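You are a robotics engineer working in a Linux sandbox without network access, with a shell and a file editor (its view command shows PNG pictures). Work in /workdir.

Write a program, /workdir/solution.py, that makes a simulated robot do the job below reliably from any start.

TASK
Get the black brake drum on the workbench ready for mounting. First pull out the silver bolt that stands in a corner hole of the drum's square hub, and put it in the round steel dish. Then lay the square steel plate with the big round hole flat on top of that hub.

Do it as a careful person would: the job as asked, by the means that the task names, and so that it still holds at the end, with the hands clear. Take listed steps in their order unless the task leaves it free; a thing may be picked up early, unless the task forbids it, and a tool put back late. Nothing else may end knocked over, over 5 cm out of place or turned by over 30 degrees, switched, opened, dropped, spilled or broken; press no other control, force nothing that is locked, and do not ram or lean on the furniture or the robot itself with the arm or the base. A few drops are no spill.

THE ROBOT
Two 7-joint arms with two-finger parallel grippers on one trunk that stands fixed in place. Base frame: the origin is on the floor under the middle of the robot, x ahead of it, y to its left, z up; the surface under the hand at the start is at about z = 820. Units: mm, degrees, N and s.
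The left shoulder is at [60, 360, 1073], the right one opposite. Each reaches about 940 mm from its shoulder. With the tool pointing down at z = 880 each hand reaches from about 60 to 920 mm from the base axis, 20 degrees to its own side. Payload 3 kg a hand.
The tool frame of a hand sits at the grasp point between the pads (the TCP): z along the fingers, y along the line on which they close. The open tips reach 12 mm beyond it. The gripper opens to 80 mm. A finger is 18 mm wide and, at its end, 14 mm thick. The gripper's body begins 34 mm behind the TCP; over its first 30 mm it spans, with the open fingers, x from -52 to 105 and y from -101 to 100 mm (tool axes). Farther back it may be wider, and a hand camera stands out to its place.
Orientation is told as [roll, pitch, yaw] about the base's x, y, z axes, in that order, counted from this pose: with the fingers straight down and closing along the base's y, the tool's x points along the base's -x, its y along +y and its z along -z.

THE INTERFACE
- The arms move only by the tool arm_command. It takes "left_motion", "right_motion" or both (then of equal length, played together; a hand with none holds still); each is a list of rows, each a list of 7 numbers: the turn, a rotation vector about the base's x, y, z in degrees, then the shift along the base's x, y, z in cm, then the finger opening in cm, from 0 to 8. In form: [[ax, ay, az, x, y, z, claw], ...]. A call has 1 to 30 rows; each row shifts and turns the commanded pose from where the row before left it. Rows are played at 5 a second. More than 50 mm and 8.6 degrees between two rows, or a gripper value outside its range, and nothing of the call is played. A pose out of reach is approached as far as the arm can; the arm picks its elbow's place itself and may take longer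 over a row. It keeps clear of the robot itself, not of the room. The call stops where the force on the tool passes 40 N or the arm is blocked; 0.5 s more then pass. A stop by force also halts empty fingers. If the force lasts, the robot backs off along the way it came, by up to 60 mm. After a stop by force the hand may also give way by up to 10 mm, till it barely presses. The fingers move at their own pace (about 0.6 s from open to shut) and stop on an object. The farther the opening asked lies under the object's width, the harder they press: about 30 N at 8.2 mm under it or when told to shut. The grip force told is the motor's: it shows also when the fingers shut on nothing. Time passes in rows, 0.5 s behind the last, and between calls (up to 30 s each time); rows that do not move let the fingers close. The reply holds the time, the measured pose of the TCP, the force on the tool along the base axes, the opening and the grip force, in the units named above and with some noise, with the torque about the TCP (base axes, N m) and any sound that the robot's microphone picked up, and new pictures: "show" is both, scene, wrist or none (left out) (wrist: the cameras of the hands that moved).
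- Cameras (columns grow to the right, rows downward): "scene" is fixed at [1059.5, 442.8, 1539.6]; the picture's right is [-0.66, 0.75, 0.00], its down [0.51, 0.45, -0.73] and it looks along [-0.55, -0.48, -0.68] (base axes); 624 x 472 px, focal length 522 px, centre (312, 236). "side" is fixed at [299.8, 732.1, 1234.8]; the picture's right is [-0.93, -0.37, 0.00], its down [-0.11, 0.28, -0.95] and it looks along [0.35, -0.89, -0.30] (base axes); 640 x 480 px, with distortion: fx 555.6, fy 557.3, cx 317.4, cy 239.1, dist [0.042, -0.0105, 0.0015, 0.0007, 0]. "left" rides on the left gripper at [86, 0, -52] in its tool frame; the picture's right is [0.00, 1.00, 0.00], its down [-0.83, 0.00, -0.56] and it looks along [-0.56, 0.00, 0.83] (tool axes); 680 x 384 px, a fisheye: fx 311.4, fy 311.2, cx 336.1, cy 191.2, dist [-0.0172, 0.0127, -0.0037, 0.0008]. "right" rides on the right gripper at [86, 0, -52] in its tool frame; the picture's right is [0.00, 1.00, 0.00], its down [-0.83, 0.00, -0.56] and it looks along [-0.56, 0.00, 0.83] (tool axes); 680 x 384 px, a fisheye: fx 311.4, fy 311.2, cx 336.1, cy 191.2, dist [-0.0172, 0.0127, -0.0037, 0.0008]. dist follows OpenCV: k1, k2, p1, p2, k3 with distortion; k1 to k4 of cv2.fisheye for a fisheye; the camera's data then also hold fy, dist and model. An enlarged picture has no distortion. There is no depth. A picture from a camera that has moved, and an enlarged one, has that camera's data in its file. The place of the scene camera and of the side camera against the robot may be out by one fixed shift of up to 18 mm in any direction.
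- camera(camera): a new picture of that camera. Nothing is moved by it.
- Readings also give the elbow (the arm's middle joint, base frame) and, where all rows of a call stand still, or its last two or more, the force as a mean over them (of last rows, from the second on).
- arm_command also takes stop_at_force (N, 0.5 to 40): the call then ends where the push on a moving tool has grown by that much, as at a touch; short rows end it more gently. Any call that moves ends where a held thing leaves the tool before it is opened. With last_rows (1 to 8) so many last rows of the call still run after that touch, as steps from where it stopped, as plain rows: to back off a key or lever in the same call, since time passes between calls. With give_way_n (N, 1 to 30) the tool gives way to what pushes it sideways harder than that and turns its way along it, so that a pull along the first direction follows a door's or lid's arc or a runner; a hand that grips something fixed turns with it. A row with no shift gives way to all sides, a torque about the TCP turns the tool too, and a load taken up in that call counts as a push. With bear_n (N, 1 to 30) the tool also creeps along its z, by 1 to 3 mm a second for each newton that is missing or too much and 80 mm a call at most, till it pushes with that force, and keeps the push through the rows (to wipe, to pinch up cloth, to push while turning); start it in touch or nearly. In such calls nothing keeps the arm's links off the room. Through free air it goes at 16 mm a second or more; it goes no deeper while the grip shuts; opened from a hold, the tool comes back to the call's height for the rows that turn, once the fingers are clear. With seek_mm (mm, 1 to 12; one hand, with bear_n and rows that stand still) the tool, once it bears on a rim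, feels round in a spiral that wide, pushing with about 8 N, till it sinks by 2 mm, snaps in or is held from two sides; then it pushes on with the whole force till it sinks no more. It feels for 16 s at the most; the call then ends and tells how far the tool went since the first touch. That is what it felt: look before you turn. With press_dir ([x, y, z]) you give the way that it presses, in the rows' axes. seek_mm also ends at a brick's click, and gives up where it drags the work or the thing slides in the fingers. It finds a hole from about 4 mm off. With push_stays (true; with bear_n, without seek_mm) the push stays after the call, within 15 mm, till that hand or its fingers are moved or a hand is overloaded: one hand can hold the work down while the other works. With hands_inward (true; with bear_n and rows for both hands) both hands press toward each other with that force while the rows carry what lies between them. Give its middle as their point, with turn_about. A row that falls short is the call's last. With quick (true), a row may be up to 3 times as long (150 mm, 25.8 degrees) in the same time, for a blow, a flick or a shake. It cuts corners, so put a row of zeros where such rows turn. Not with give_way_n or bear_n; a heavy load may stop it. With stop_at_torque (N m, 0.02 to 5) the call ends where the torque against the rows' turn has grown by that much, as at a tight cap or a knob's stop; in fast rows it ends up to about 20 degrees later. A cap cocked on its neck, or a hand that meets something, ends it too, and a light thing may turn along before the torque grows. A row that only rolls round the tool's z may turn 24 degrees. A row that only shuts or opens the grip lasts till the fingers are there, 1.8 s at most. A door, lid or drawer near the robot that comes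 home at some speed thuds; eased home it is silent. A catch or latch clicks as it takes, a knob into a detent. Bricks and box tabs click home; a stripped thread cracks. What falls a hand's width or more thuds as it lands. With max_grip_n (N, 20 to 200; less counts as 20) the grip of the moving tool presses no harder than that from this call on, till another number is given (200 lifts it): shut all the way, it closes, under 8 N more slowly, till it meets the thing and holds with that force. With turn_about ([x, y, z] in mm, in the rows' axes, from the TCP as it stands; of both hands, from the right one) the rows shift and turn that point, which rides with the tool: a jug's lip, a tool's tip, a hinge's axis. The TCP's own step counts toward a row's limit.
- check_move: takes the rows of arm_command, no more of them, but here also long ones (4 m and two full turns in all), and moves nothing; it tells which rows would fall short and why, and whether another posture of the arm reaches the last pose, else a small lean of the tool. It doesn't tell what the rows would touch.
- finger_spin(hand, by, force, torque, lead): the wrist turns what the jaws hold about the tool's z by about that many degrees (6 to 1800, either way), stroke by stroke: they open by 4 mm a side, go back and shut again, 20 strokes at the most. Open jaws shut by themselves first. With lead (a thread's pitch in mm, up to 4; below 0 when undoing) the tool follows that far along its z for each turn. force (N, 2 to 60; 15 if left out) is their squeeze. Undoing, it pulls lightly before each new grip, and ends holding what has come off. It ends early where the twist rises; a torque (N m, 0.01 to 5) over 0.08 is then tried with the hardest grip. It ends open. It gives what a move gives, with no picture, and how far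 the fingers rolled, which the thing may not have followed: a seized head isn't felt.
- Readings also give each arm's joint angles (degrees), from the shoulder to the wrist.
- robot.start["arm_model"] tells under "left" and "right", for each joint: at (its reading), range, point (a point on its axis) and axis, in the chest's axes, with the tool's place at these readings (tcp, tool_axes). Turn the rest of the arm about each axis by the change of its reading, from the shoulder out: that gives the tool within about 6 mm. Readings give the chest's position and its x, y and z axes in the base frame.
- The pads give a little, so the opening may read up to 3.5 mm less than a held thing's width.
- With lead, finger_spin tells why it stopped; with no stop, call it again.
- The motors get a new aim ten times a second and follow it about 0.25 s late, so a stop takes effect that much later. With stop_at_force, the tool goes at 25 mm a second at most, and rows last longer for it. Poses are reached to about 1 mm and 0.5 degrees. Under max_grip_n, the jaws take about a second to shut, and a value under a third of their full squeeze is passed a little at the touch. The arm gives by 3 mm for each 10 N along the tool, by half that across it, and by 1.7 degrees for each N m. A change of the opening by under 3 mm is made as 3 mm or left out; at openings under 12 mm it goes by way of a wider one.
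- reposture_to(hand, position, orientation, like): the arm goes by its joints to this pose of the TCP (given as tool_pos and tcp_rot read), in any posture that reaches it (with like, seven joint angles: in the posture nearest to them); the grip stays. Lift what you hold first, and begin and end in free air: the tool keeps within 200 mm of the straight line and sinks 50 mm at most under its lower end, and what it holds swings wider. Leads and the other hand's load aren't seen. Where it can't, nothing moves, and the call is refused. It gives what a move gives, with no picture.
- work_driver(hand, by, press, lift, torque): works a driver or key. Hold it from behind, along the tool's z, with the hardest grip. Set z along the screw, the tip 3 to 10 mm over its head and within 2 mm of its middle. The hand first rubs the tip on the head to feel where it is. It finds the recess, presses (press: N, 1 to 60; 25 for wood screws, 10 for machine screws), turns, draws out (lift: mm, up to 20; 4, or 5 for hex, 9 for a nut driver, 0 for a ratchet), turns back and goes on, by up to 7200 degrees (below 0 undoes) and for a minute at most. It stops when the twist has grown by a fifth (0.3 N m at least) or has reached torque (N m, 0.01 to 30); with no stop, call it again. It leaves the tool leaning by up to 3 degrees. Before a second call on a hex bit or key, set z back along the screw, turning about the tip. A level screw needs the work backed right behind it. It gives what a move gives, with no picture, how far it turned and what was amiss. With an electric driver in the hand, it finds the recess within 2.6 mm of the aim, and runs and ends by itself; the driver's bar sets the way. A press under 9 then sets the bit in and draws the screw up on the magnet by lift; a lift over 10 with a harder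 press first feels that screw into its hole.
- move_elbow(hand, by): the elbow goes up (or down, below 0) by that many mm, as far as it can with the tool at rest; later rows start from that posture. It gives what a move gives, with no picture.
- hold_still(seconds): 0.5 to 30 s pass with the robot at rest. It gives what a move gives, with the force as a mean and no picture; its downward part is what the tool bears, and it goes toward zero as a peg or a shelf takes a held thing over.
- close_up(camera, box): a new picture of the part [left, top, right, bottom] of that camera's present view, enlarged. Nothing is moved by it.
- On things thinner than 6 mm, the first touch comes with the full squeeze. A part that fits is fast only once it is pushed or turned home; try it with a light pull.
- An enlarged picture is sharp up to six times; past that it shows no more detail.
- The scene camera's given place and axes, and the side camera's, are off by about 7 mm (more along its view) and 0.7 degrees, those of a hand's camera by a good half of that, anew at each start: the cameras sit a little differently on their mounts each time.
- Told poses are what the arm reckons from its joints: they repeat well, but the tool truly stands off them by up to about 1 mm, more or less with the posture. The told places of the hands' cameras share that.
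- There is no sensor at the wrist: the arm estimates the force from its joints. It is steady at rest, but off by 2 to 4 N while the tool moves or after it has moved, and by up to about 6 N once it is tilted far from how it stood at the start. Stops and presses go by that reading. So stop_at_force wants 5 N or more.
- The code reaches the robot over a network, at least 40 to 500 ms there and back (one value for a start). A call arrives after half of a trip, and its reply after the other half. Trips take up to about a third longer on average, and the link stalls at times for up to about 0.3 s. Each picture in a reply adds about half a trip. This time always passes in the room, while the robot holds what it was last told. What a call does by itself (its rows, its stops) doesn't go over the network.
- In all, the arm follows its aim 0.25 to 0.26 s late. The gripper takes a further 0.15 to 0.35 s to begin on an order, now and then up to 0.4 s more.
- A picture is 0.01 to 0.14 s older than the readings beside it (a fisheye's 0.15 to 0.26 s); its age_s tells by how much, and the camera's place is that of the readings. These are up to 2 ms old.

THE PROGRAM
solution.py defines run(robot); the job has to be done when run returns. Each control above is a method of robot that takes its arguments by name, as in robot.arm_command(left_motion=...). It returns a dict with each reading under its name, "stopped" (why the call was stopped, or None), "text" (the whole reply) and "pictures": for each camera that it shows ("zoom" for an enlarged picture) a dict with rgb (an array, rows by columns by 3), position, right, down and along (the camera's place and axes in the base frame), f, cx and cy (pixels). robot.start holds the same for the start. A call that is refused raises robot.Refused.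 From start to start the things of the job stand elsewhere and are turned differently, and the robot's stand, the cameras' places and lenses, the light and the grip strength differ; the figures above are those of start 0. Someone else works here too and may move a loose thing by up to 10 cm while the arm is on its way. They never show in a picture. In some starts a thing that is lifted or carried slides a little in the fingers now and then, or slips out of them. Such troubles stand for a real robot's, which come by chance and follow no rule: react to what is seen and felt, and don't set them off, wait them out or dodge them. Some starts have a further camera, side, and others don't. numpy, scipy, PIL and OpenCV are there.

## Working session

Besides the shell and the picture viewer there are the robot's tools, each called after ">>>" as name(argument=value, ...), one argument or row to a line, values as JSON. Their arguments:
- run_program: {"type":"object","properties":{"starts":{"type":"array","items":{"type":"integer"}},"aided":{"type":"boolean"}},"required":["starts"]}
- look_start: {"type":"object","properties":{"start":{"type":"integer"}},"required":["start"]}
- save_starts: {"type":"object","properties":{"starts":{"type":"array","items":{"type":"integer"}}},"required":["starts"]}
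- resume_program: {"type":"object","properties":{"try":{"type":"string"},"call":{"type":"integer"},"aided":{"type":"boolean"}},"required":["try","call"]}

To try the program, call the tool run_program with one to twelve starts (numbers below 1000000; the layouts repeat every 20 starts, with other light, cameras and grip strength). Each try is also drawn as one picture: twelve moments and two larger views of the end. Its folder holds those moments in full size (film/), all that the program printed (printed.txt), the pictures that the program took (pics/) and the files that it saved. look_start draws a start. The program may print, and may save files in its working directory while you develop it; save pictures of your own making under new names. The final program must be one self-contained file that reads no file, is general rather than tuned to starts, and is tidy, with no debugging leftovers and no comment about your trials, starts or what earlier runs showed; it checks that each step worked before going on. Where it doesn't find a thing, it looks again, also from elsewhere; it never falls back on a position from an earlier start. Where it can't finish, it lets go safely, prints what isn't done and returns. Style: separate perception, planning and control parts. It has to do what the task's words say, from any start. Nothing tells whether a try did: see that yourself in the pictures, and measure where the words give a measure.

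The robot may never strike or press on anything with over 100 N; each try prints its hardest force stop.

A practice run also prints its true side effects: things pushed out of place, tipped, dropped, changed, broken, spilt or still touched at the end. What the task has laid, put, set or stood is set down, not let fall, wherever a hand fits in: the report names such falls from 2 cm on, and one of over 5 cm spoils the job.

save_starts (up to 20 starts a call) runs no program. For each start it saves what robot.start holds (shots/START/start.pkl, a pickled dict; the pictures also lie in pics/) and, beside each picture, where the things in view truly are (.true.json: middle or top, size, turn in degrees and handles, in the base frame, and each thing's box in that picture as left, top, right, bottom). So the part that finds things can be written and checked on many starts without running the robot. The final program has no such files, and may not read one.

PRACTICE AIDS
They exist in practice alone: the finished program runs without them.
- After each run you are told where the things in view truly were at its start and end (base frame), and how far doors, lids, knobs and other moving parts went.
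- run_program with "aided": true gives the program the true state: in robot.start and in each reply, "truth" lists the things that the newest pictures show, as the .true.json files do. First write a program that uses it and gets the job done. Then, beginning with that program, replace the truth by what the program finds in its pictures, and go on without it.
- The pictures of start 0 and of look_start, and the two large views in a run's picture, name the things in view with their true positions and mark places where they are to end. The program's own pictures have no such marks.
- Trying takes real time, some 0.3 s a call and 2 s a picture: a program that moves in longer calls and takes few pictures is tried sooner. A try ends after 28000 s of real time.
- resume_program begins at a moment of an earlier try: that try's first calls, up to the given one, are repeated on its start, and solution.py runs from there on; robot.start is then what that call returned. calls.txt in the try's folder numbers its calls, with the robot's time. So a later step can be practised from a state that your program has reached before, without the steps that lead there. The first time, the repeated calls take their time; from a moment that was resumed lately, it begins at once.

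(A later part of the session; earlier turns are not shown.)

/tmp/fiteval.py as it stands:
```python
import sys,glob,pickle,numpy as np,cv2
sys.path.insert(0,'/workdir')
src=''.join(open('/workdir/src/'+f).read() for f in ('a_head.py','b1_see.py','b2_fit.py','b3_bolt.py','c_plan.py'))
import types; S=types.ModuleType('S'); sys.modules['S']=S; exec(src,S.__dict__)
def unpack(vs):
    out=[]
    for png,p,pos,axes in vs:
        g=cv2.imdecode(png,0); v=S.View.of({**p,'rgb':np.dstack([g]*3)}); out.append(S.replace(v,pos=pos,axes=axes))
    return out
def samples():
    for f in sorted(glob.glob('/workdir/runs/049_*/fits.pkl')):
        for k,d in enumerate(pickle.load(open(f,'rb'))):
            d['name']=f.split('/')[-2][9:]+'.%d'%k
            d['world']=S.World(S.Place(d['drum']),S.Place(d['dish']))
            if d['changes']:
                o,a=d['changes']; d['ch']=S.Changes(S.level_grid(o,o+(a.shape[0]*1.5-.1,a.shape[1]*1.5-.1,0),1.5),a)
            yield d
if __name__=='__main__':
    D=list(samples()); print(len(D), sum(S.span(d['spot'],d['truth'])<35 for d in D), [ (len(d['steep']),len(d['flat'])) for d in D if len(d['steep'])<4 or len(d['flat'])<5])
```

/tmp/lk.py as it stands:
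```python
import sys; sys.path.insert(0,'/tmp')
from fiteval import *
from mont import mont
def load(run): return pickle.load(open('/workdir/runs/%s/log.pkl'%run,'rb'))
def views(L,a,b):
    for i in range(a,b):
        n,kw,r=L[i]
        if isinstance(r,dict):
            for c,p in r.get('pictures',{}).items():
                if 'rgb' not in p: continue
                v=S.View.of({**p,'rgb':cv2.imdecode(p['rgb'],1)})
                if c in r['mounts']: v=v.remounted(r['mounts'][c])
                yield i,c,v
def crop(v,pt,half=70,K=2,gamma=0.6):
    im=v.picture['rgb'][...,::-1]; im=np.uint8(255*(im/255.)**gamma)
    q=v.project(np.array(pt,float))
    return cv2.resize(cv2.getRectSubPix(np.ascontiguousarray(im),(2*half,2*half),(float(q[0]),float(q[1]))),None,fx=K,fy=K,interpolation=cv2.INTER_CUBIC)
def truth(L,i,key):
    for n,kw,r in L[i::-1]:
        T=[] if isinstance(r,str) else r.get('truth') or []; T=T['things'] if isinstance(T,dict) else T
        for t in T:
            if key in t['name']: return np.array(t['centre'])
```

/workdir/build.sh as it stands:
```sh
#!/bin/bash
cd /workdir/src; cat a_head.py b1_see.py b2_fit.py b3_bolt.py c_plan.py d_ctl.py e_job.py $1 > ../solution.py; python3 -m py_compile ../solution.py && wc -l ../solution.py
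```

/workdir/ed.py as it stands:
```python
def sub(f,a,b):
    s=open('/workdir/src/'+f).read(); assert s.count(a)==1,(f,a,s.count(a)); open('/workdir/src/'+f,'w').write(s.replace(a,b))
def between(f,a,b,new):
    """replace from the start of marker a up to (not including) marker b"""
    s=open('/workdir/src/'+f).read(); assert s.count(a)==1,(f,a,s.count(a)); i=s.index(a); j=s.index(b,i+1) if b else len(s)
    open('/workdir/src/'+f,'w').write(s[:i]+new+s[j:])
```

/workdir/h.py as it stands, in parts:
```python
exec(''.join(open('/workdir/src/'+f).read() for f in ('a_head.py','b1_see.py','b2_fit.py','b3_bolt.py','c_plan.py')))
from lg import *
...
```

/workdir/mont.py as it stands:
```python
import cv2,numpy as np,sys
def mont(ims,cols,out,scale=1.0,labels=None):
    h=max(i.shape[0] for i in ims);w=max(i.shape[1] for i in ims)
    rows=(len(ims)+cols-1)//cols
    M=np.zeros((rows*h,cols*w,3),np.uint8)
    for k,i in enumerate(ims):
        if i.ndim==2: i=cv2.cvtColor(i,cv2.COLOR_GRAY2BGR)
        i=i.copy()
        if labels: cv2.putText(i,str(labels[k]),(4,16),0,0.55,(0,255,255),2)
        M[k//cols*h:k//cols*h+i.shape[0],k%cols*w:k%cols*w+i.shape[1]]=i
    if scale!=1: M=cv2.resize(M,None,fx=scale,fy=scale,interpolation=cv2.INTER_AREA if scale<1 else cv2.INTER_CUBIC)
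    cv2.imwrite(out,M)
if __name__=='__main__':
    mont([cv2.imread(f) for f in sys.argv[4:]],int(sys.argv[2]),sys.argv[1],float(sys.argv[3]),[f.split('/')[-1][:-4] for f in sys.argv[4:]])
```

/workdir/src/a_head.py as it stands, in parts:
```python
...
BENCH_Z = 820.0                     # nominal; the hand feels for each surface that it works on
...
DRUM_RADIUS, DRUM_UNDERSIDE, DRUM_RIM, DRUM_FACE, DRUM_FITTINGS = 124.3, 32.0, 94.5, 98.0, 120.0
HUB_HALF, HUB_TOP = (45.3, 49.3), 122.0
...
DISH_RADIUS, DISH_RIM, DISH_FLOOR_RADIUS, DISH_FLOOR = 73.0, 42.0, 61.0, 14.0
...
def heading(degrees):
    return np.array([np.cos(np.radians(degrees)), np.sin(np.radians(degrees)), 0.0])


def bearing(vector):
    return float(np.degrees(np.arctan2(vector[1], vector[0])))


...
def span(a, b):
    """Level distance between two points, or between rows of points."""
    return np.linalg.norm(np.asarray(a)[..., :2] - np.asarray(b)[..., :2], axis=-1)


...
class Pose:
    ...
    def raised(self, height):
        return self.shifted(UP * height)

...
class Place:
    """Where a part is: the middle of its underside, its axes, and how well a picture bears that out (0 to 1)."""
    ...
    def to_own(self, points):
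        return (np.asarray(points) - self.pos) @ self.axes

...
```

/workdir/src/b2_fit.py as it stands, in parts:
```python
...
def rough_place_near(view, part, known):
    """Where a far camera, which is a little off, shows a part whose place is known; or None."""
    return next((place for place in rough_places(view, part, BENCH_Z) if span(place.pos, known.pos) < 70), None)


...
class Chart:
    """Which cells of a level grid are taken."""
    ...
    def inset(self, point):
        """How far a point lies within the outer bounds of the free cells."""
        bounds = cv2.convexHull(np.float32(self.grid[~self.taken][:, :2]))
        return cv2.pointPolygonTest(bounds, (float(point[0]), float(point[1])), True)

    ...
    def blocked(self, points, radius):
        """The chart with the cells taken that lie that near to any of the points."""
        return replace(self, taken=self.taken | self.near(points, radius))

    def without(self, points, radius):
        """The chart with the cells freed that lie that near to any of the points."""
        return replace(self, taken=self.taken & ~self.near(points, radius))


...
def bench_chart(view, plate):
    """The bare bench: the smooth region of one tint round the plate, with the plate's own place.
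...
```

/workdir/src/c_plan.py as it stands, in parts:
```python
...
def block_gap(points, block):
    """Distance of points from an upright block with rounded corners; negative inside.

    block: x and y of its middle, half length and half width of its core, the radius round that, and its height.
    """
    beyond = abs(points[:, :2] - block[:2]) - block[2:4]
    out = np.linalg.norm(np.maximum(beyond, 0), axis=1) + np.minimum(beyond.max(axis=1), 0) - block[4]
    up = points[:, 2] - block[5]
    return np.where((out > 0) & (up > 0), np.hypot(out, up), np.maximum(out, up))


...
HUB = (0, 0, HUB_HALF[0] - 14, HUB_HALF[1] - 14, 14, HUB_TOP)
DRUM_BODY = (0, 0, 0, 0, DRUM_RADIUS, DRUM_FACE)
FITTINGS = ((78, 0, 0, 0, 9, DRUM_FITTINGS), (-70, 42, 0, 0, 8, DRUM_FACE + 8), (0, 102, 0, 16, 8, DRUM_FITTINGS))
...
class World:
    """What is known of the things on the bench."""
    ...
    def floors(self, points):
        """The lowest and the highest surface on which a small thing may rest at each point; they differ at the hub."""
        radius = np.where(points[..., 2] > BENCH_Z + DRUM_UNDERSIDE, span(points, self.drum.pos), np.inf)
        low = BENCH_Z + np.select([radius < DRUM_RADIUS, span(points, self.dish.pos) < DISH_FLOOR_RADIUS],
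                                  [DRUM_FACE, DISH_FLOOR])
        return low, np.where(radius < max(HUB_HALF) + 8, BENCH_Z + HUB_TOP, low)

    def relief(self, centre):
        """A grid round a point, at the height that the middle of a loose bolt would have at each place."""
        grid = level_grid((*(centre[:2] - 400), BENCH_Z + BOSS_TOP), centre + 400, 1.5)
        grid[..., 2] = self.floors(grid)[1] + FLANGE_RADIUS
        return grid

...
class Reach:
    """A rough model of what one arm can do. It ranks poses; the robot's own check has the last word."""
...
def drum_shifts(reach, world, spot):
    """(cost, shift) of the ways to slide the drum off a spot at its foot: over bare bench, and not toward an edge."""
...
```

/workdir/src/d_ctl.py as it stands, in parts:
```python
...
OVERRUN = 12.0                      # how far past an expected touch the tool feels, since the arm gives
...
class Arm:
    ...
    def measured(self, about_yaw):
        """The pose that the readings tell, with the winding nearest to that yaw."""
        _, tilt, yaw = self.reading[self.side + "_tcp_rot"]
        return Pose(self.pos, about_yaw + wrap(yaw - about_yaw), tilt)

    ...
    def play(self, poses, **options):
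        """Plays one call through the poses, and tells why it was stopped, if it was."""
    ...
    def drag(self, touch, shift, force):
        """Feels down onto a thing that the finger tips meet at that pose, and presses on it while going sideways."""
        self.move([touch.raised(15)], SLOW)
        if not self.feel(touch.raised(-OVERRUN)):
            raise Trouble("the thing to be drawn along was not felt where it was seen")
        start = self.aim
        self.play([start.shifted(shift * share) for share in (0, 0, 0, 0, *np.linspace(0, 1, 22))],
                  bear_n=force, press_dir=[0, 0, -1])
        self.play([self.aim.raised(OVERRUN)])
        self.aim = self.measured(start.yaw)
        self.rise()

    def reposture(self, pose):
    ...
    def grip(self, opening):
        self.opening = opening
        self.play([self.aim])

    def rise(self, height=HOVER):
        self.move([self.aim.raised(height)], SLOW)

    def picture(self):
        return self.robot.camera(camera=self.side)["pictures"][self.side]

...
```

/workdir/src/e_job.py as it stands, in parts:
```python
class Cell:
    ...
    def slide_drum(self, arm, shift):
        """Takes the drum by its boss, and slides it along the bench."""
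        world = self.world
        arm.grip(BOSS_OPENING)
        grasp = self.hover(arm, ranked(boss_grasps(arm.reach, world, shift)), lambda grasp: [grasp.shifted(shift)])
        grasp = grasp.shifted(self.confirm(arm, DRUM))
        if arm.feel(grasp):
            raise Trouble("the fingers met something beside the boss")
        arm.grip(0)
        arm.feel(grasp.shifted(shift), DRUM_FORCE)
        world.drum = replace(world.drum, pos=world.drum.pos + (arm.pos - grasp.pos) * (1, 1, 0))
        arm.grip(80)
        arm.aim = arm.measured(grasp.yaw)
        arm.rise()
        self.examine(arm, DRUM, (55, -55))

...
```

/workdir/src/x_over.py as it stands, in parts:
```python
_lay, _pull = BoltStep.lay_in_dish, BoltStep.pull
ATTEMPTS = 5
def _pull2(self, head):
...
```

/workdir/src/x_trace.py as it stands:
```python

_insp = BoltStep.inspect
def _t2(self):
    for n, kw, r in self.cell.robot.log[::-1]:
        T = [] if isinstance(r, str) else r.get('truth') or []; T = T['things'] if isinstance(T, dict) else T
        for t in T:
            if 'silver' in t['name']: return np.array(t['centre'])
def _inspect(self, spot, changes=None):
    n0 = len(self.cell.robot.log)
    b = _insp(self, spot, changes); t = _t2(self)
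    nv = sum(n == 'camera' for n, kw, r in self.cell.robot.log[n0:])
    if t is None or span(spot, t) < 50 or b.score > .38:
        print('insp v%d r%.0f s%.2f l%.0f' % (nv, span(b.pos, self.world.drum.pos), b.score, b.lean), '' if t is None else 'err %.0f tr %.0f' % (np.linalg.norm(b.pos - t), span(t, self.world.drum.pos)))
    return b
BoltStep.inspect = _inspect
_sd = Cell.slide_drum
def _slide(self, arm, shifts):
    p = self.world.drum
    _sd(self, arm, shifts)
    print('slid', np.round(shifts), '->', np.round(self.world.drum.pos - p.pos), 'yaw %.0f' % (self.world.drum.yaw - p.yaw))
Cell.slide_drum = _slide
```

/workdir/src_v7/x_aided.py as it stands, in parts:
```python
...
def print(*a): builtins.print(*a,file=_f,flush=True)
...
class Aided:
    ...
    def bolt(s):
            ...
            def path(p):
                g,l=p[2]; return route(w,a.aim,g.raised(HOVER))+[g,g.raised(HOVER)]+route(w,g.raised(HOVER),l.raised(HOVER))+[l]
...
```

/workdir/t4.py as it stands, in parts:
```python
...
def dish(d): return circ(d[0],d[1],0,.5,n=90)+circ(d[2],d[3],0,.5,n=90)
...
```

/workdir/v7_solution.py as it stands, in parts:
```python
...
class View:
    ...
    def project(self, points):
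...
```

```bash
cd /workdir && cat > /tmp/e4.py <<'EOF'
import sys; sys.path.insert(0,'/workdir')
from ed import *
sub('e_job.py','''        arm.grip(80)
        arm.aim = arm.measured(grasp.yaw)
        arm.rise()
''','''        arm.grip(80)
        arm.withdraw()
''')
sub('d_ctl.py','''        self.play([self.aim.raised(OVERRUN)])
        self.aim = self.measured(start.yaw)
        self.rise()
''','''        self.withdraw()

    def withdraw(self):
        """Rises off a thing that it has pushed along. The arm has given way, so the aim is read anew in free air."""
        self.play([self.aim.raised(OVERRUN)])
        self.aim = self.measured(self.aim.yaw)
        self.rise()
''')
sub('c_plan.py','''        radius = np.where(points[..., 2] > BENCH_Z + DRUM_UNDERSIDE, span(points, self.drum.pos), np.inf)
        low = BENCH_Z + np.select([radius < DRUM_RADIUS, span(points, self.dish.pos) < DISH_FLOOR_RADIUS],
                                  [DRUM_FACE, DISH_FLOOR])
        return low, np.where(radius < max(HUB_HALF) + 8, BENCH_Z + HUB_TOP, low)
''','''        radius = np.where(points[..., 2] > BENCH_Z + DRUM_UNDERSIDE, span(points, self.drum.pos), np.inf)
        low = BENCH_Z + np.select([radius < DRUM_RADIUS, span(points, self.dish.pos) < DISH_FLOOR_RADIUS],
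                                  [DRUM_FACE, DISH_FLOOR])
        return low, np.where(radius < max(HUB_HALF) + 8, BENCH_Z + HUB_TOP, low)

    def in_fittings(self, points):
        """Tells for each point whether it lies in one of the bright fittings on the drum, which look much like a bolt."""
        return np.min([block_gap(self.drum.to_own(points), block) for block in FITTINGS], axis=0) < 0
''')
EOF
python3 /tmp/e4.py; cat > /tmp/l2.py <<'EOF'
import sys; sys.path.insert(0,'/tmp')
from lk import *
L=load('058_start13')
vs=[v for i,c,v in views(L,213,241)]
print(len(vs))
d=truth(L,230,'drum'); print(d)
ims=[crop(v,(d[0],d[1],918),130,1.5) for v in vs[:8]]
cv2.imwrite('/tmp/a.png',np.vstack([np.hstack(ims[:4]),np.hstack(ims[4:8])]))
EOF
python3 /tmp/l2.py
```

```text
9
[603.  14. 888.]
```

View /tmp/a.png

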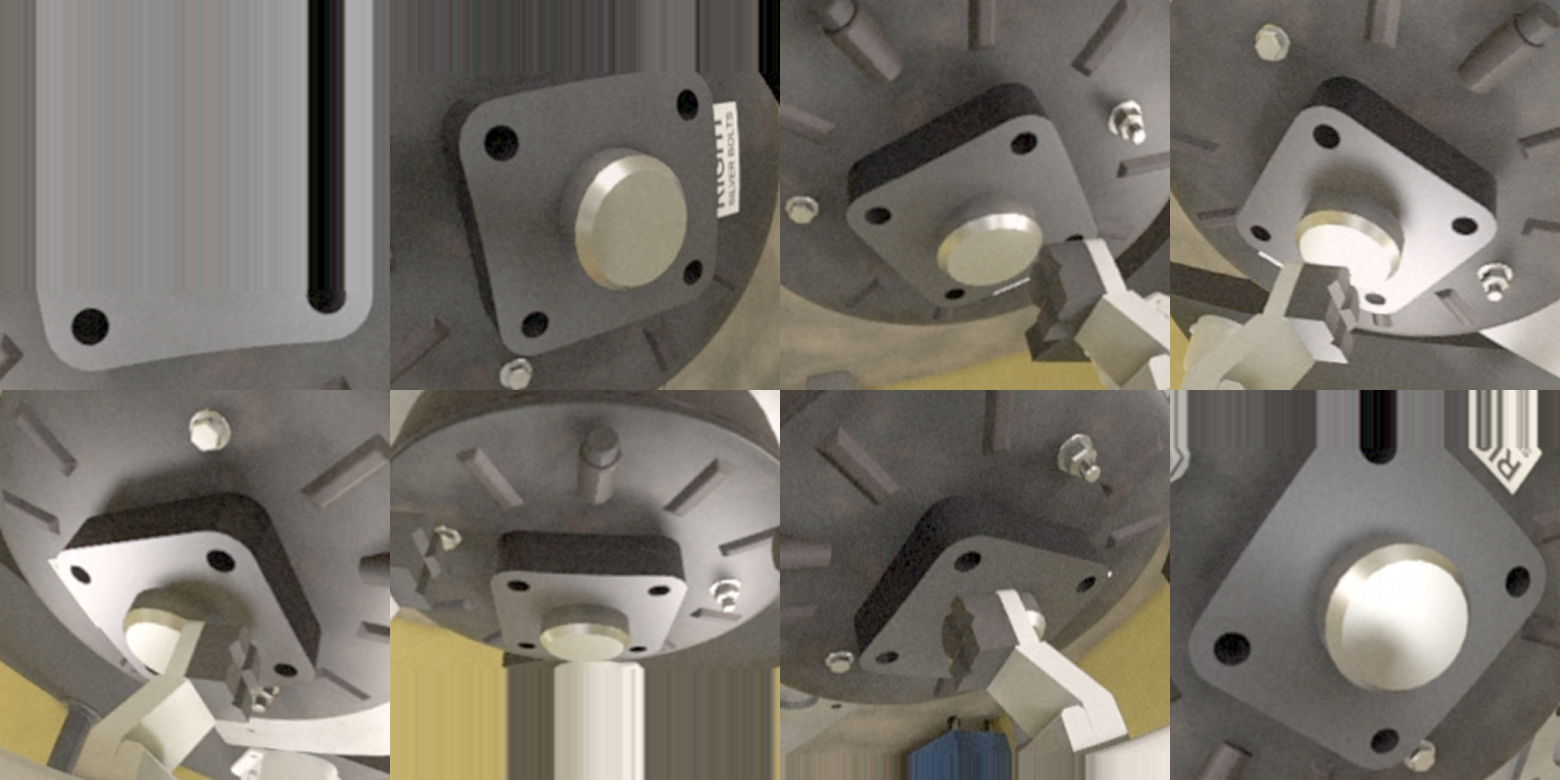

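```bash
cd /workdir && cat > /tmp/e5.py <<'EOF'
import sys; sys.path.insert(0,'/workdir')
from ed import *
between('c_plan.py','''        radius = np.where(points[..., 2] > BENCH_Z + DRUM_UNDERSIDE''','''    def relief(self, centre):''','''        over_drum = points[..., 2] > BENCH_Z + DRUM_UNDERSIDE
        outlines = [block_gap(self.drum.to_own(points) * (1, 1, 0), block) for block in (HUB, *FITTINGS, DRUM_BODY)]
        low = BENCH_Z + np.select(
            [*(over_drum & (gap < 0) for gap in outlines[1:]), span(points, self.dish.pos) < DISH_FLOOR_RADIUS],
            [*(block[5] for block in FITTINGS), DRUM_FACE, DISH_FLOOR])
        return low, np.where(over_drum & (outlines[0] < 8), BENCH_Z + HUB_TOP, low)

''')
sub('c_plan.py','''    beyond = abs(points[:, :2] - block[:2]) - block[2:4]
    out = np.linalg.norm(np.maximum(beyond, 0), axis=1) + np.minimum(beyond.max(axis=1), 0) - block[4]
    up = points[:, 2] - block[5]
''','''    beyond = abs(points[..., :2] - block[:2]) - block[2:4]
    out = np.linalg.norm(np.maximum(beyond, 0), axis=-1) + np.minimum(beyond.max(axis=-1), 0) - block[4]
    up = points[..., 2] - block[5]
''')
EOF
python3 /tmp/e5.py; sed -n '/def floors/,/def hides/p' src/c_plan.py; git -C /workdir status 2>/dev/null | head -1; cat /tmp/fiteval*.py | wc -l; ls /tmp/*.py
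```

```text
    def floors(self, points):
        """The lowest and the highest surface on which a small thing may rest at each point; they differ at the hub."""
        over_drum = points[..., 2] > BENCH_Z + DRUM_UNDERSIDE
        outlines = [block_gap(self.drum.to_own(points) * (1, 1, 0), block) for block in (HUB, *FITTINGS, DRUM_BODY)]
        low = BENCH_Z + np.select(
            [*(over_drum & (gap < 0) for gap in outlines[1:]), span(points, self.dish.pos) < DISH_FLOOR_RADIUS],
            [*(block[5] for block in FITTINGS), DRUM_FACE, DISH_FLOOR])
        return low, np.where(over_drum & (outlines[0] < 8), BENCH_Z + HUB_TOP, low)

    def relief(self, centre):
        """A grid round a point, at the height that the middle of a loose bolt would have at each place."""
        grid = level_grid((*(centre[:2] - 400), BENCH_Z + BOSS_TOP), centre + 400, 1.5)
        grid[..., 2] = self.floors(grid)[1] + FLANGE_RADIUS
        return grid

    def hides(self, point, pose):
19
/tmp/bc.py
/tmp/chk90.py
/tmp/collect.py
/tmp/d105.py
/tmp/e1.py
/tmp/e2.py
/tmp/e3.py
/tmp/e4.py
/tmp/e5.py
/tmp/ev1.py
/tmp/fiteval.py
/tmp/hov.py
/tmp/l1.py
/tmp/l2.py
/tmp/lk.py
/tmp/p105.py
/tmp/plansim.py
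/tmp/seq.py
/tmp/sol_new.py
/tmp/sol_old.py
/tmp/solution_v3.py
/tmp/solution_v4.py
```

```bash
cd /workdir && sed -i 's/^ATTEMPTS = 5/ATTEMPTS = 4/' src/x_over.py && ./build.sh "x_trace.py x_over.py x_dev.py"
```

```text
2175 ../solution.py
```

>>> run_program(
  starts=[1,5,7,9,13,14,15,16,17,18],
  aided=true,
)

```text
start 1: the program ran to its end; ended at 764 s after 456 calls; force stops 0; side effects: none; picture: runs/059_start1/film.png
truly, at the start (base frame, mm): silver flange bolt middle [750.0, -296.0, 939.0], turned 159.0 degrees; steel parts dish middle [438.0, -69.0, 841.0], turned 86.0 degrees; steel setting plate middle [697.0, 173.0, 825.0], turned -58.0 degrees; right brake drum middle [767.0, -342.0, 888.0], turned 159.0 degrees; nut middle [466.0, -53.0, 838.0], turned 121.0 degrees; washer middle [417.0, -36.0, 835.0], turned 81.0 degrees; nut middle [427.0, -67.0, 838.0], turned 151.0 degrees; nut middle [454.0, -97.0, 838.0], turned 91.0 degrees; washer middle [406.0, -93.0, 835.0], turned 81.0 degrees
truly, at the end (base frame, mm): silver flange bolt middle [448.0, -53.0, 842.0], turned 152.0 degrees; steel parts dish middle [438.0, -69.0, 841.0], turned 86.0 degrees; steel setting plate middle [697.0, 173.0, 825.0], turned -58.0 degrees; right brake drum middle [770.0, -326.0, 888.0], turned 157.0 degrees
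[32 39s] shifts 1
[51 87s] slid [ 71 119   0.] -> [ 67 109   0.] yaw 0
[96 180s] slid [ -71 -115    0.] -> [ -66 -106    0.] yaw -2
[96 180s] Trouble: placed, drum off by 3.
[179 290s] insp v9 r94 s0.31 l80 err 113 tr 97
[234 376s] hidden (array([ 658., -316.,  828.]), 'r 113')
[256 428s] slid [59 96  0.] -> [51 90  0.] yaw 2
[268 443s] insp v4 r164 s0.69 l80 err 1 tr 163
[298 495s] Trouble: the right arm was stopped (stopped in row 6 (right hand): the held thing left the tool).
[341 552s] insp v4 r179 s0.61 l80 err 2 tr 181
[352 578s] Trouble: the right arm was stopped (stopped in row 6 (right hand): the held thing left the tool).
[395 636s] insp v4 r178 s0.61 l80 err 1 tr 179
[436 712s] insp v4 r421 s0.62 l80 err 1 tr 420
[454 760s] slid [-51 -89   0.] -> [-50 -77   0.] yaw -3

start 5: the program ran to its end; ended at 658 s after 360 calls; force stops 0; side effects: none; picture: runs/059_start5/film.png
truly, at the start (base frame, mm): silver flange bolt middle [711.0, -111.0, 939.0], turned -138.0 degrees; steel parts dish middle [532.0, 21.0, 841.0], turned 123.0 degrees; steel setting plate middle [842.0, 377.0, 825.0], turned 160.0 degrees; right brake drum middle [759.0, -116.0, 888.0], turned -137.0 degrees; washer middle [520.0, -17.0, 835.0], turned 118.0 degrees; nut middle [544.0, 51.0, 838.0], turned 158.0 degrees; washer middle [495.0, 35.0, 835.0], turned 118.0 degrees; nut middle [521.0, 16.0, 838.0], turned -172.0 degrees; nut middle [561.0, 9.0, 838.0], turned 128.0 degrees
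truly, at the end (base frame, mm): silver flange bolt middle [558.0, 33.0, 842.0], turned -71.0 degrees; steel parts dish middle [532.0, 21.0, 841.0], turned 123.0 degrees; steel setting plate middle [842.0, 377.0, 825.0], turned 160.0 degrees; right brake drum middle [763.0, -129.0, 888.0], turned -142.0 degrees
[32 44s] shifts 10
[49 85s] slid [ 46 -81   0.] -> [ 42 -70   0.] yaw -3
[93 180s] slid [-45  76   0.] -> [-41  65   0.] yaw 2
[110 218s] slid [-1 11  0.] -> [ 0 -0  0.] yaw 0
[127 257s] slid [-1 11  0.] -> [-0  0  0.] yaw -0
[127 257s] Trouble: placed, drum off by 4.
[199 368s] insp v8 r121 s0.41 l70 err 140 tr 104
[226 407s] insp v9 r73 s0.33 l80 err 102 tr 104
[252 452s] hidden (array([674., -40., 828.]), 'r 117')
[273 501s] slid [ 32 -63   0.] -> [ 29 -56   0.] yaw -2
[285 517s] insp v4 r164 s0.63 l80 err 1 tr 164
[340 612s] insp v4 r311 s0.65 l80 err 2 tr 311
[358 653s] slid [-29  56   0.] -> [-27  48   0.] yaw -2

start 7: the program ran to its end; ended at 612 s after 356 calls; force stops 0; side effects: none; picture: runs/059_start7/film.png
truly, at the start (base frame, mm): silver flange bolt middle [773.0, -121.0, 939.0], turned 134.0 degrees; steel parts dish middle [406.0, -182.0, 841.0], turned 83.0 degrees; steel setting plate middle [632.0, 107.0, 825.0], turned 38.0 degrees; right brake drum middle [770.0, -170.0, 888.0], turned 135.0 degrees; nut middle [420.0, -211.0, 838.0], turned 88.0 degrees; nut middle [435.0, -168.0, 838.0], turned 118.0 degrees; nut middle [394.0, -180.0, 838.0], turned 148.0 degrees; washer middle [373.0, -204.0, 835.0], turned 78.0 degrees; washer middle [387.0, -148.0, 835.0], turned 78.0 degrees; crumpled paper ball middle [671.0, -532.0, 846.0], turned -135.0 degrees
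truly, at the end (base frame, mm): silver flange bolt middle [408.0, -155.0, 842.0], turned -119.0 degrees; steel parts dish middle [406.0, -182.0, 841.0], turned 83.0 degrees; steel setting plate middle [632.0, 107.0, 825.0], turned 38.0 degrees; right brake drum middle [775.0, -179.0, 888.0], turned 129.0 degrees
[32 42s] shifts 7
[51 89s] slid [ 72 -90   0.] -> [ 63 -76   0.] yaw -1
[94 180s] slid [-67  81   0.] -> [-64  70   0.] yaw 3
[110 207s] slid [ 4 12  0.] -> [2 4 0.] yaw 0
[110 207s] Trouble: placed, drum off by 1.
[151 264s] insp v4 r95 s0.37 l80 err 99 tr 103
[179 308s] insp v9 r95 s0.29 l80 err 104 tr 103
[234 395s] hidden (array([ 658., -152.,  828.]), 'r 114')
[254 440s] slid [ 45 -77   0.] -> [ 41 -67   0.] yaw -3
[267 456s] insp v4 r162 s0.70 l90 err 1 tr 162
[337 569s] insp v9 r413 s0.53 l80 err 1 tr 413
[354 608s] slid [-41  67   0.] -> [-37  60   0.] yaw -4

start 9: the program ran to its end; ended at 597 s after 329 calls; force stops 0; side effects: none; picture: runs/059_start9/film.png
truly, at the start (base frame, mm): silver flange bolt middle [662.0, -101.0, 939.0], turned -152.0 degrees; steel parts dish middle [357.0, -103.0, 841.0], turned -92.0 degrees; steel setting plate middle [336.0, 136.0, 825.0], turned 94.0 degrees; right brake drum middle [708.0, -118.0, 888.0], turned -152.0 degrees; sponge middle [560.0, 180.0, 836.0]; yellow flange bolt middle [612.0, 315.0, 840.0], turned 21.0 degrees; yellow flange bolt middle [600.0, 350.0, 840.0], turned -16.0 degrees; crumpled paper ball middle [801.0, -352.0, 846.0], turned -90.0 degrees; yellow flange bolt middle [612.0, 385.0, 840.0], turned -53.0 degrees; washer middle [388.0, -79.0, 835.0], turned -97.0 degrees; yellow flange bolt middle [600.0, 420.0, 840.0], turned -90.0 degrees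; nut middle [340.0, -76.0, 838.0], turned -87.0 degrees; nut middle [369.0, -104.0, 838.0], turned -27.0 degrees; washer middle [379.0, -136.0, 835.0], turned -97.0 degrees
truly, at the end (base frame, mm): silver flange bolt middle [327.0, -98.0, 842.0], turned 54.0 degrees; steel parts dish middle [357.0, -103.0, 841.0], turned -92.0 degrees; steel setting plate middle [336.0, 136.0, 825.0], turned 94.0 degrees; right brake drum middle [705.0, -107.0, 888.0], turned -155.0 degrees
[32 43s] shifts 5
[51 91s] slid [ 15 104   0.] -> [13 92  0.] yaw 0
[94 181s] slid [-14 -99   0.] -> [-17 -91   0.] yaw -1
[110 210s] slid [11 -1  0.] -> [5 0 0.] yaw 0
[110 210s] Trouble: placed, drum off by 1.
[151 266s] insp v4 r119 s0.37 l90 err 18 tr 104
[218 376s] hidden (array([ 602., -177.,  828.]), 'r 122')
[239 428s] slid [ 1 91  0.] -> [ 2 83  0.] yaw -1
[251 443s] insp v4 r163 s0.74 l80 err 1 tr 163
[309 548s] insp v4 r390 s0.63 l80 err 1 tr 389
[327 592s] slid [ -2 -83   0.] -> [ -6 -73   0.] yaw -2

start 13: the program ran to its end; ended at 442 s after 251 calls; force stops 1, the hardest at 40 N; side effects: drum right was pushed out of place; picture: runs/059_start13/film.png
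truly, at the start (base frame, mm): silver flange bolt middle [555.0, 7.0, 939.0], turned -123.0 degrees; steel parts dish middle [567.0, -311.0, 841.0], turned 35.0 degrees; steel setting plate middle [758.0, 256.0, 825.0], turned 90.0 degrees; right brake drum middle [604.0, 14.0, 888.0], turned -123.0 degrees; washer middle [580.0, -274.0, 835.0], turned 30.0 degrees; nut middle [561.0, -301.0, 838.0], turned 100.0 degrees; nut middle [597.0, -323.0, 838.0], turned 70.0 degrees; washer middle [529.0, -301.0, 835.0], turned 30.0 degrees; nut middle [555.0, -341.0, 838.0], turned 40.0 degrees; crumpled paper ball middle [706.0, -497.0, 846.0], turned -135.0 degrees
truly, at the end (base frame, mm): silver flange bolt middle [579.0, -311.0, 854.0], turned -17.0 degrees; steel parts dish middle [567.0, -311.0, 841.0], turned 35.0 degrees; steel setting plate middle [758.0, 256.0, 825.0], turned 90.0 degrees; right brake drum middle [673.0, 76.0, 888.0], turned -126.0 degrees
[32 46s] shifts 8
[52 95s] slid [74 62  0.] -> [69 56  0.] yaw -4
[72 135s] Trouble: the right arm was stopped (stopped in row 11 (right hand): the held thing left the tool).
[128 225s] insp v4 r145 s0.64 l180 err 2 tr 146
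[150 276s] slid [24 31  0.] -> [20 27  0.] yaw -1
[162 291s] insp v4 r181 s0.61 l180 err 3 tr 179
[233 402s] insp v9 r423 s0.43 l180 err 1 tr 423
[249 436s] slid [-20 -27   0.] -> [-19 -22   0.] yaw 0

start 14: the program ran to its end; ended at 334 s after 206 calls; force stops 1, the hardest at 40 N; side effects: drum right was pushed out of place; picture: runs/059_start14/film.png
truly, at the start (base frame, mm): silver flange bolt middle [654.0, -207.0, 939.0], turned -43.0 degrees; steel parts dish middle [414.0, 1.0, 841.0], turned 123.0 degrees; steel setting plate middle [868.0, 416.0, 825.0], turned 122.0 degrees; right brake drum middle [655.0, -158.0, 888.0], turned -43.0 degrees; sponge middle [877.0, 85.0, 836.0]; nut middle [426.0, 30.0, 838.0], turned 158.0 degrees; nut middle [443.0, -12.0, 838.0], turned 128.0 degrees
truly, at the end (base frame, mm): silver flange bolt middle [442.0, 12.0, 842.0], turned -69.0 degrees; steel parts dish middle [414.0, 1.0, 841.0], turned 123.0 degrees; steel setting plate middle [868.0, 416.0, 825.0], turned 122.0 degrees; right brake drum middle [724.0, -178.0, 888.0], turned -48.0 degrees
[32 39s] shifts 15
[50 79s] slid [ 80 -28   0.] -> [ 68 -21   0.] yaw -5
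[70 120s] Trouble: the right arm was stopped (stopped in row 12 (right hand): the held thing left the tool).
[169 262s] insp v4 r50 s0.75 l80 err 2 tr 49
[203 322s] insp v4 r339 s0.66 l90 err 2 tr 339

start 15: the program ran to its end; ended at 648 s after 359 calls; force stops 1, the hardest at 40 N; side effects: none; picture: runs/059_start15/film.png
truly, at the start (base frame, mm): silver flange bolt middle [741.0, -143.0, 939.0], turned -131.0 degrees; steel parts dish middle [401.0, -35.0, 841.0], turned 2.0 degrees; steel setting plate middle [918.0, 337.0, 825.0], turned -152.0 degrees; right brake drum middle [791.0, -143.0, 888.0], turned -131.0 degrees; nut middle [420.0, -61.0, 838.0], turned 37.0 degrees; nut middle [375.0, -53.0, 838.0], turned 7.0 degrees; nut middle [402.0, -23.0, 838.0], turned 67.0 degrees; washer middle [432.0, -10.0, 835.0], turned -3.0 degrees; washer middle [374.0, -5.0, 835.0], turned -3.0 degrees; crumpled paper ball middle [671.0, -461.0, 846.0], turned -135.0 degrees
truly, at the end (base frame, mm): silver flange bolt middle [427.0, -40.0, 842.0], turned -140.0 degrees; steel parts dish middle [401.0, -35.0, 841.0], turned 2.0 degrees; steel setting plate middle [918.0, 337.0, 825.0], turned -152.0 degrees; right brake drum middle [796.0, -153.0, 888.0], turned -131.0 degrees
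[32 45s] shifts 7
[50 87s] slid [ 72 -97   0.] -> [ 69 -90   0.] yaw -3
[94 181s] slid [-73  95   0.] -> [-68  85   0.] yaw 1
[111 220s] slid [-1 12  0.] -> [0 0 0.] yaw 0
[128 258s] slid [-1 12  0.] -> [-0 -0  0.] yaw 0
[128 258s] Trouble: placed, drum off by 5.
[184 338s] insp v9 r68 s0.40 l80 err 133 tr 110
[211 376s] insp v9 r72 s0.39 l80 err 133 tr 110
[223 393s] insp v4 r121 s0.35 l110 err 19 tr 110
[250 443s] hidden (array([ 670., -161.,  828.]), 'r 122')
[271 494s] slid [ 59 -55   0.] -> [ 49 -46   0.] yaw 0
[283 509s] insp v4 r157 s0.65 l70 err 3 tr 158
[339 603s] insp v4 r442 s0.62 l80 err 2 tr 441
[357 643s] slid [-49  46   0.] -> [-44  40   0.] yaw 1

start 16: the program ran to its end; ended at 641 s after 367 calls; force stops 0; side effects: none; picture: runs/059_start16/film.png
truly, at the start (base frame, mm): silver flange bolt middle [651.0, -97.0, 939.0], turned -124.0 degrees; steel parts dish middle [591.0, -362.0, 841.0], turned -111.0 degrees; steel setting plate middle [818.0, 323.0, 825.0], turned -132.0 degrees; right brake drum middle [699.0, -91.0, 888.0], turned -124.0 degrees; nut middle [584.0, -331.0, 838.0], turned -106.0 degrees; nut middle [560.0, -369.0, 838.0], turned -76.0 degrees; nut middle [602.0, -367.0, 838.0], turned -46.0 degrees; washer middle [629.0, -349.0, 835.0], turned -116.0 degrees; washer middle [601.0, -400.0, 835.0], turned -116.0 degrees
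truly, at the end (base frame, mm): silver flange bolt middle [565.0, -345.0, 842.0], turned 66.0 degrees; steel parts dish middle [591.0, -362.0, 841.0], turned -111.0 degrees; steel setting plate middle [818.0, 323.0, 825.0], turned -132.0 degrees; right brake drum middle [698.0, -82.0, 888.0], turned -117.0 degrees
[32 45s] shifts 15
[51 91s] slid [29 84  0.] -> [29 69  0.] yaw 1
[95 181s] slid [-32 -76   0.] -> [-34 -67   0.] yaw 2
[111 209s] slid [11 -6  0.] -> [2 0 0.] yaw -1
[127 236s] slid [ 7 -8  0.] -> [-0  0  0.] yaw 0
[127 236s] Trouble: placed, drum off by 4.
[202 345s] insp v6 r121 s0.40 l70 err 171 tr 101
[255 430s] hidden (array([ 645., -188.,  828.]), 'r 113')
[278 482s] slid [44 57  0.] -> [41 49  0.] yaw 5
[290 497s] insp v4 r164 s0.67 l80 err 1 tr 165
[348 602s] insp v4 r352 s0.64 l80 err 1 tr 352
[365 636s] slid [-41 -49   0.] -> [-41 -43   0.] yaw -0

start 17: the program ran to its end; ended at 587 s after 342 calls; force stops 1, the hardest at 40 N; side effects: none; picture: runs/059_start17/film.png
truly, at the start (base frame, mm): silver flange bolt middle [526.0, 434.0, 939.0], turned 99.0 degrees; steel parts dish middle [444.0, 72.0, 841.0], turned -44.0 degrees; steel setting plate middle [333.0, 736.0, 825.0], turned -166.0 degrees; right brake drum middle [495.0, 396.0, 888.0], turned 99.0 degrees; washer middle [483.0, 66.0, 835.0], turned -49.0 degrees; sponge middle [560.0, 630.0, 836.0]; nut middle [453.0, 80.0, 838.0], turned 21.0 degrees; nut middle [438.0, 40.0, 838.0], turned -9.0 degrees; washer middle [447.0, 111.0, 835.0], turned -49.0 degrees; nut middle [413.0, 78.0, 838.0], turned -39.0 degrees; crumpled paper ball middle [801.0, 98.0, 846.0], turned -90.0 degrees; yellow flange bolt middle [612.0, 765.0, 840.0],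 turned 21.0 degrees
truly, at the end (base frame, mm): silver flange bolt middle [418.0, 60.0, 842.0], turned -46.0 degrees; steel parts dish middle [444.0, 72.0, 841.0], turned -44.0 degrees; steel setting plate middle [333.0, 736.0, 825.0], turned -166.0 degrees; right brake drum middle [496.0, 402.0, 888.0], turned 92.0 degrees
[33 44s] shifts 11
[50 80s] slid [ 7 83  0.] -> [ 9 77  0.] yaw -3
[93 170s] slid [ -9 -84   0.] -> [ -7 -73   0.] yaw -2
[109 196s] slid [ -3 -10   0.] -> [-2 -4  0.] yaw 0
[109 196s] Trouble: placed, drum off by 1.
[153 265s] insp v4 r49 s0.28 l170 err 131 tr 108
[234 391s] hidden (array([449., 285., 828.]), 'r 120')
[255 438s] slid [14 64  0.] -> [13 56  0.] yaw 0
[267 456s] insp v4 r163 s0.75 l70 err 3 tr 164
[323 548s] insp v4 r403 s0.67 l80 err 2 tr 403
[340 584s] slid [-13 -56   0.] -> [-11 -50   0.] yaw -2

start 18: the program ran to its end; ended at 55 s after 32 calls; force stops 0; side effects: none; picture: runs/059_start18/film.png
truly, at the start (base frame, mm): silver flange bolt middle [810.0, -191.0, 939.0], turned 163.0 degrees; steel parts dish middle [489.0, 60.0, 841.0], turned 29.0 degrees; steel setting plate middle [835.0, 247.0, 825.0], turned 113.0 degrees; right brake drum middle [830.0, -236.0, 888.0], turned 163.0 degrees; washer middle [506.0, 96.0, 835.0], turned 24.0 degrees; nut middle [484.0, 71.0, 838.0], turned 94.0 degrees; washer middle [452.0, 75.0, 835.0], turned 24.0 degrees; nut middle [517.0, 45.0, 838.0], turned 64.0 degrees; crumpled paper ball middle [671.0, -461.0, 846.0], turned -135.0 degrees; nut middle [474.0, 32.0, 838.0], turned 34.0 degrees
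truly, at the end (base frame, mm): silver flange bolt middle [810.0, -191.0, 939.0], turned 163.0 degrees; steel parts dish middle [489.0, 60.0, 841.0], turned 29.0 degrees; steel setting plate middle [835.0, 247.0, 825.0], turned 113.0 degrees; right brake drum middle [830.0, -236.0, 888.0], turned 163.0 degrees
[32 53s] shifts 0
```

```bash
cd /workdir && cat > /tmp/l3.py <<'EOF'
import sys; sys.path.insert(0,'/tmp')
from lk import *
ims=[]
for run in ('058_start2','058_start3','059_start18','059_start1'):
    L=load(run); st=L[0][2]
    v=[v for i,c,v in views(L,30,34) if c=='scene'][-1]
    P=lambda k: S.Place(np.append(truth(L,0,k)[:2],820.))
    w=S.World(P('drum'),P('dish'),P('plate'))
    plate=S.rough_place_near(v,S.PLATE,w.plate); drum=S.rough_place_near(v,S.DRUM,w.drum)
    ch=S.bench_chart(v,plate); w.bench=S.Chart(ch.grid+w.drum.pos-drum.pos,ch.taken).blocked([w.dish.pos],73)
    way=S.bearing(w.dish.pos-w.drum.pos)
    known = w.bench.without([w.drum.pos], S.DRUM_RADIUS - 10).without([w.dish.pos], S.DISH_RADIUS)
    print(run,'inset',round(known.inset(w.drum.pos)))
    for off in (-40,0,40):
        spot=w.drum.pos+108*S.heading(way+off)
        print('  ',off,[[(round(c,1)) for c,s in sorted(S.drum_shifts(S.Reach(side,st),w,spot),key=lambda o:o[0])][:4] for side in S.SIDES])
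    im=v.picture['rgb'][...,::-1].copy()
    q=v.project(ch.grid[~ch.taken]).astype(int); q=q[(q[:,0]>=0)&(q[:,0]<im.shape[1])&(q[:,1]>=0)&(q[:,1]<im.shape[0])]
    im[q[:,1],q[:,0]]=(0,255,0); ims.append(cv2.resize(im,(624,472)))
cv2.imwrite('/tmp/a.png',np.vstack([np.hstack(ims[:2]),np.hstack(ims[2:])]))
EOF
python3 /tmp/l3.py
```

```text
Traceback (most recent call last):
  File "/tmp/l3.py", line 6, in <module>
    v=[v for i,c,v in views(L,30,34) if c=='scene'][-1]
                      ~~~~~^^^^^^^^^
  File "/tmp/lk.py", line 7, in views
    n,kw,r=L[i]
           ~^^^
IndexError: list index out of range
```

View /tmp/a.png

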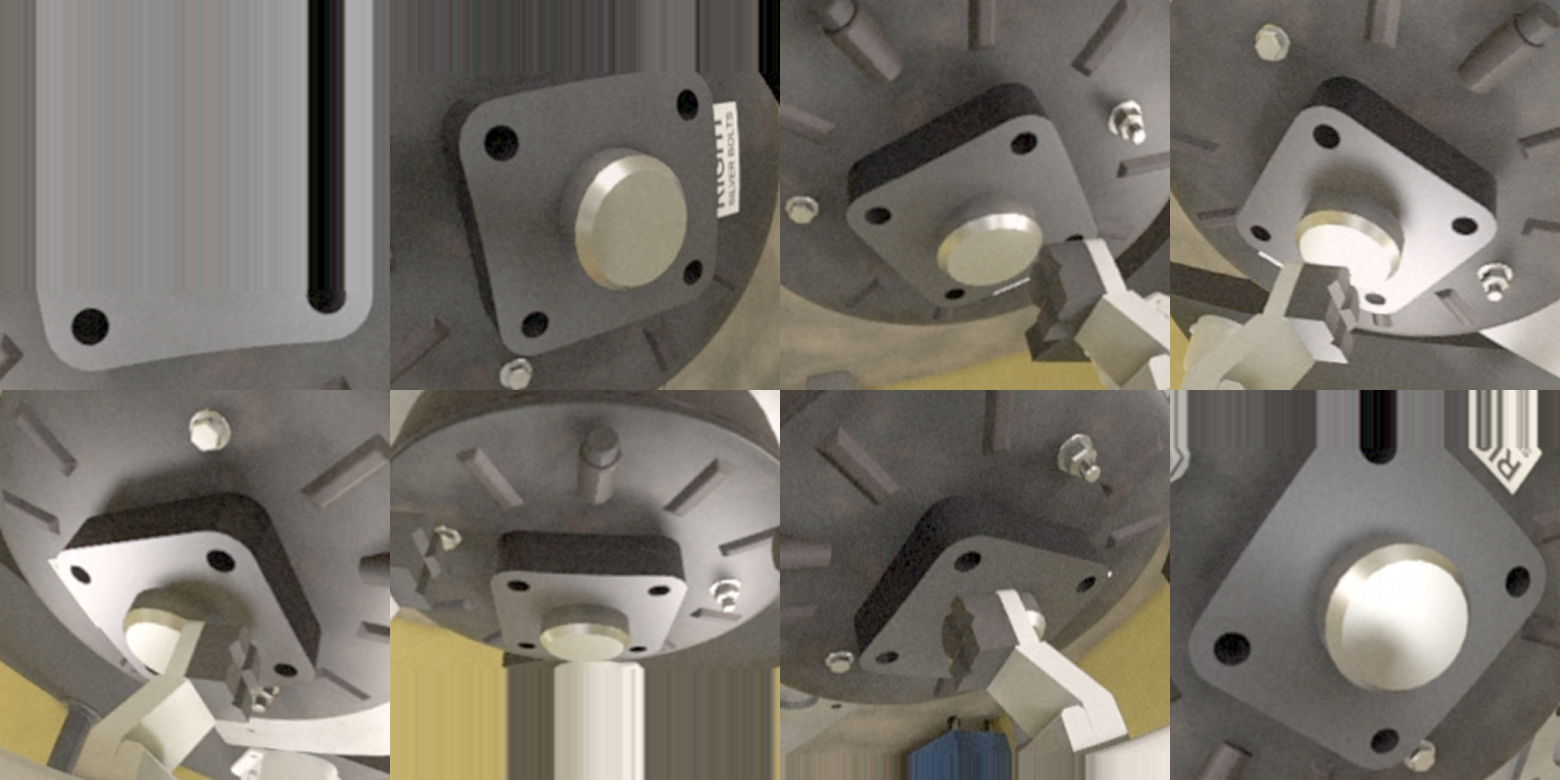

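```bash
cd /workdir && sed -i 's/views(L,30,34)/views(L,30,33)/' /tmp/l3.py && python3 /tmp/l3.py
```

```text
058_start2 inset 113
   -40 [[np.float64(inf)], [np.float64(7.5)]]
   0 [[], []]
   40 [[np.float64(inf), np.float64(inf), np.float64(inf), np.float64(inf)], [np.float64(4.6), np.float64(4.9), np.float64(5.5), np.float64(6.9)]]
058_start3 inset 112
   -40 [[np.float64(2.8), np.float64(2.8), np.float64(3.2), np.float64(3.5)], [np.float64(7.6), np.float64(inf), np.float64(inf), np.float64(inf)]]
   0 [[np.float64(3.2), np.float64(3.4), np.float64(3.7), np.float64(4.1)], [np.float64(inf), np.float64(inf), np.float64(inf), np.float64(inf)]]
   40 [[np.float64(5.1), np.float64(5.9), np.float64(6.8)], [np.float64(inf), np.float64(inf), np.float64(inf)]]
059_start18 inset 113
   -40 [[np.float64(inf), np.float64(inf), np.float64(inf)], [np.float64(6.5), np.float64(7.6), np.float64(8.3)]]
   0 [[], []]
   40 [[np.float64(inf)], [np.float64(inf)]]
059_start1 inset 111
   -40 [[], []]
   0 [[], []]
   40 [[np.float64(inf), np.float64(inf), np.float64(inf)], [np.float64(4.6), np.float64(6.0), np.float64(7.2)]]
```

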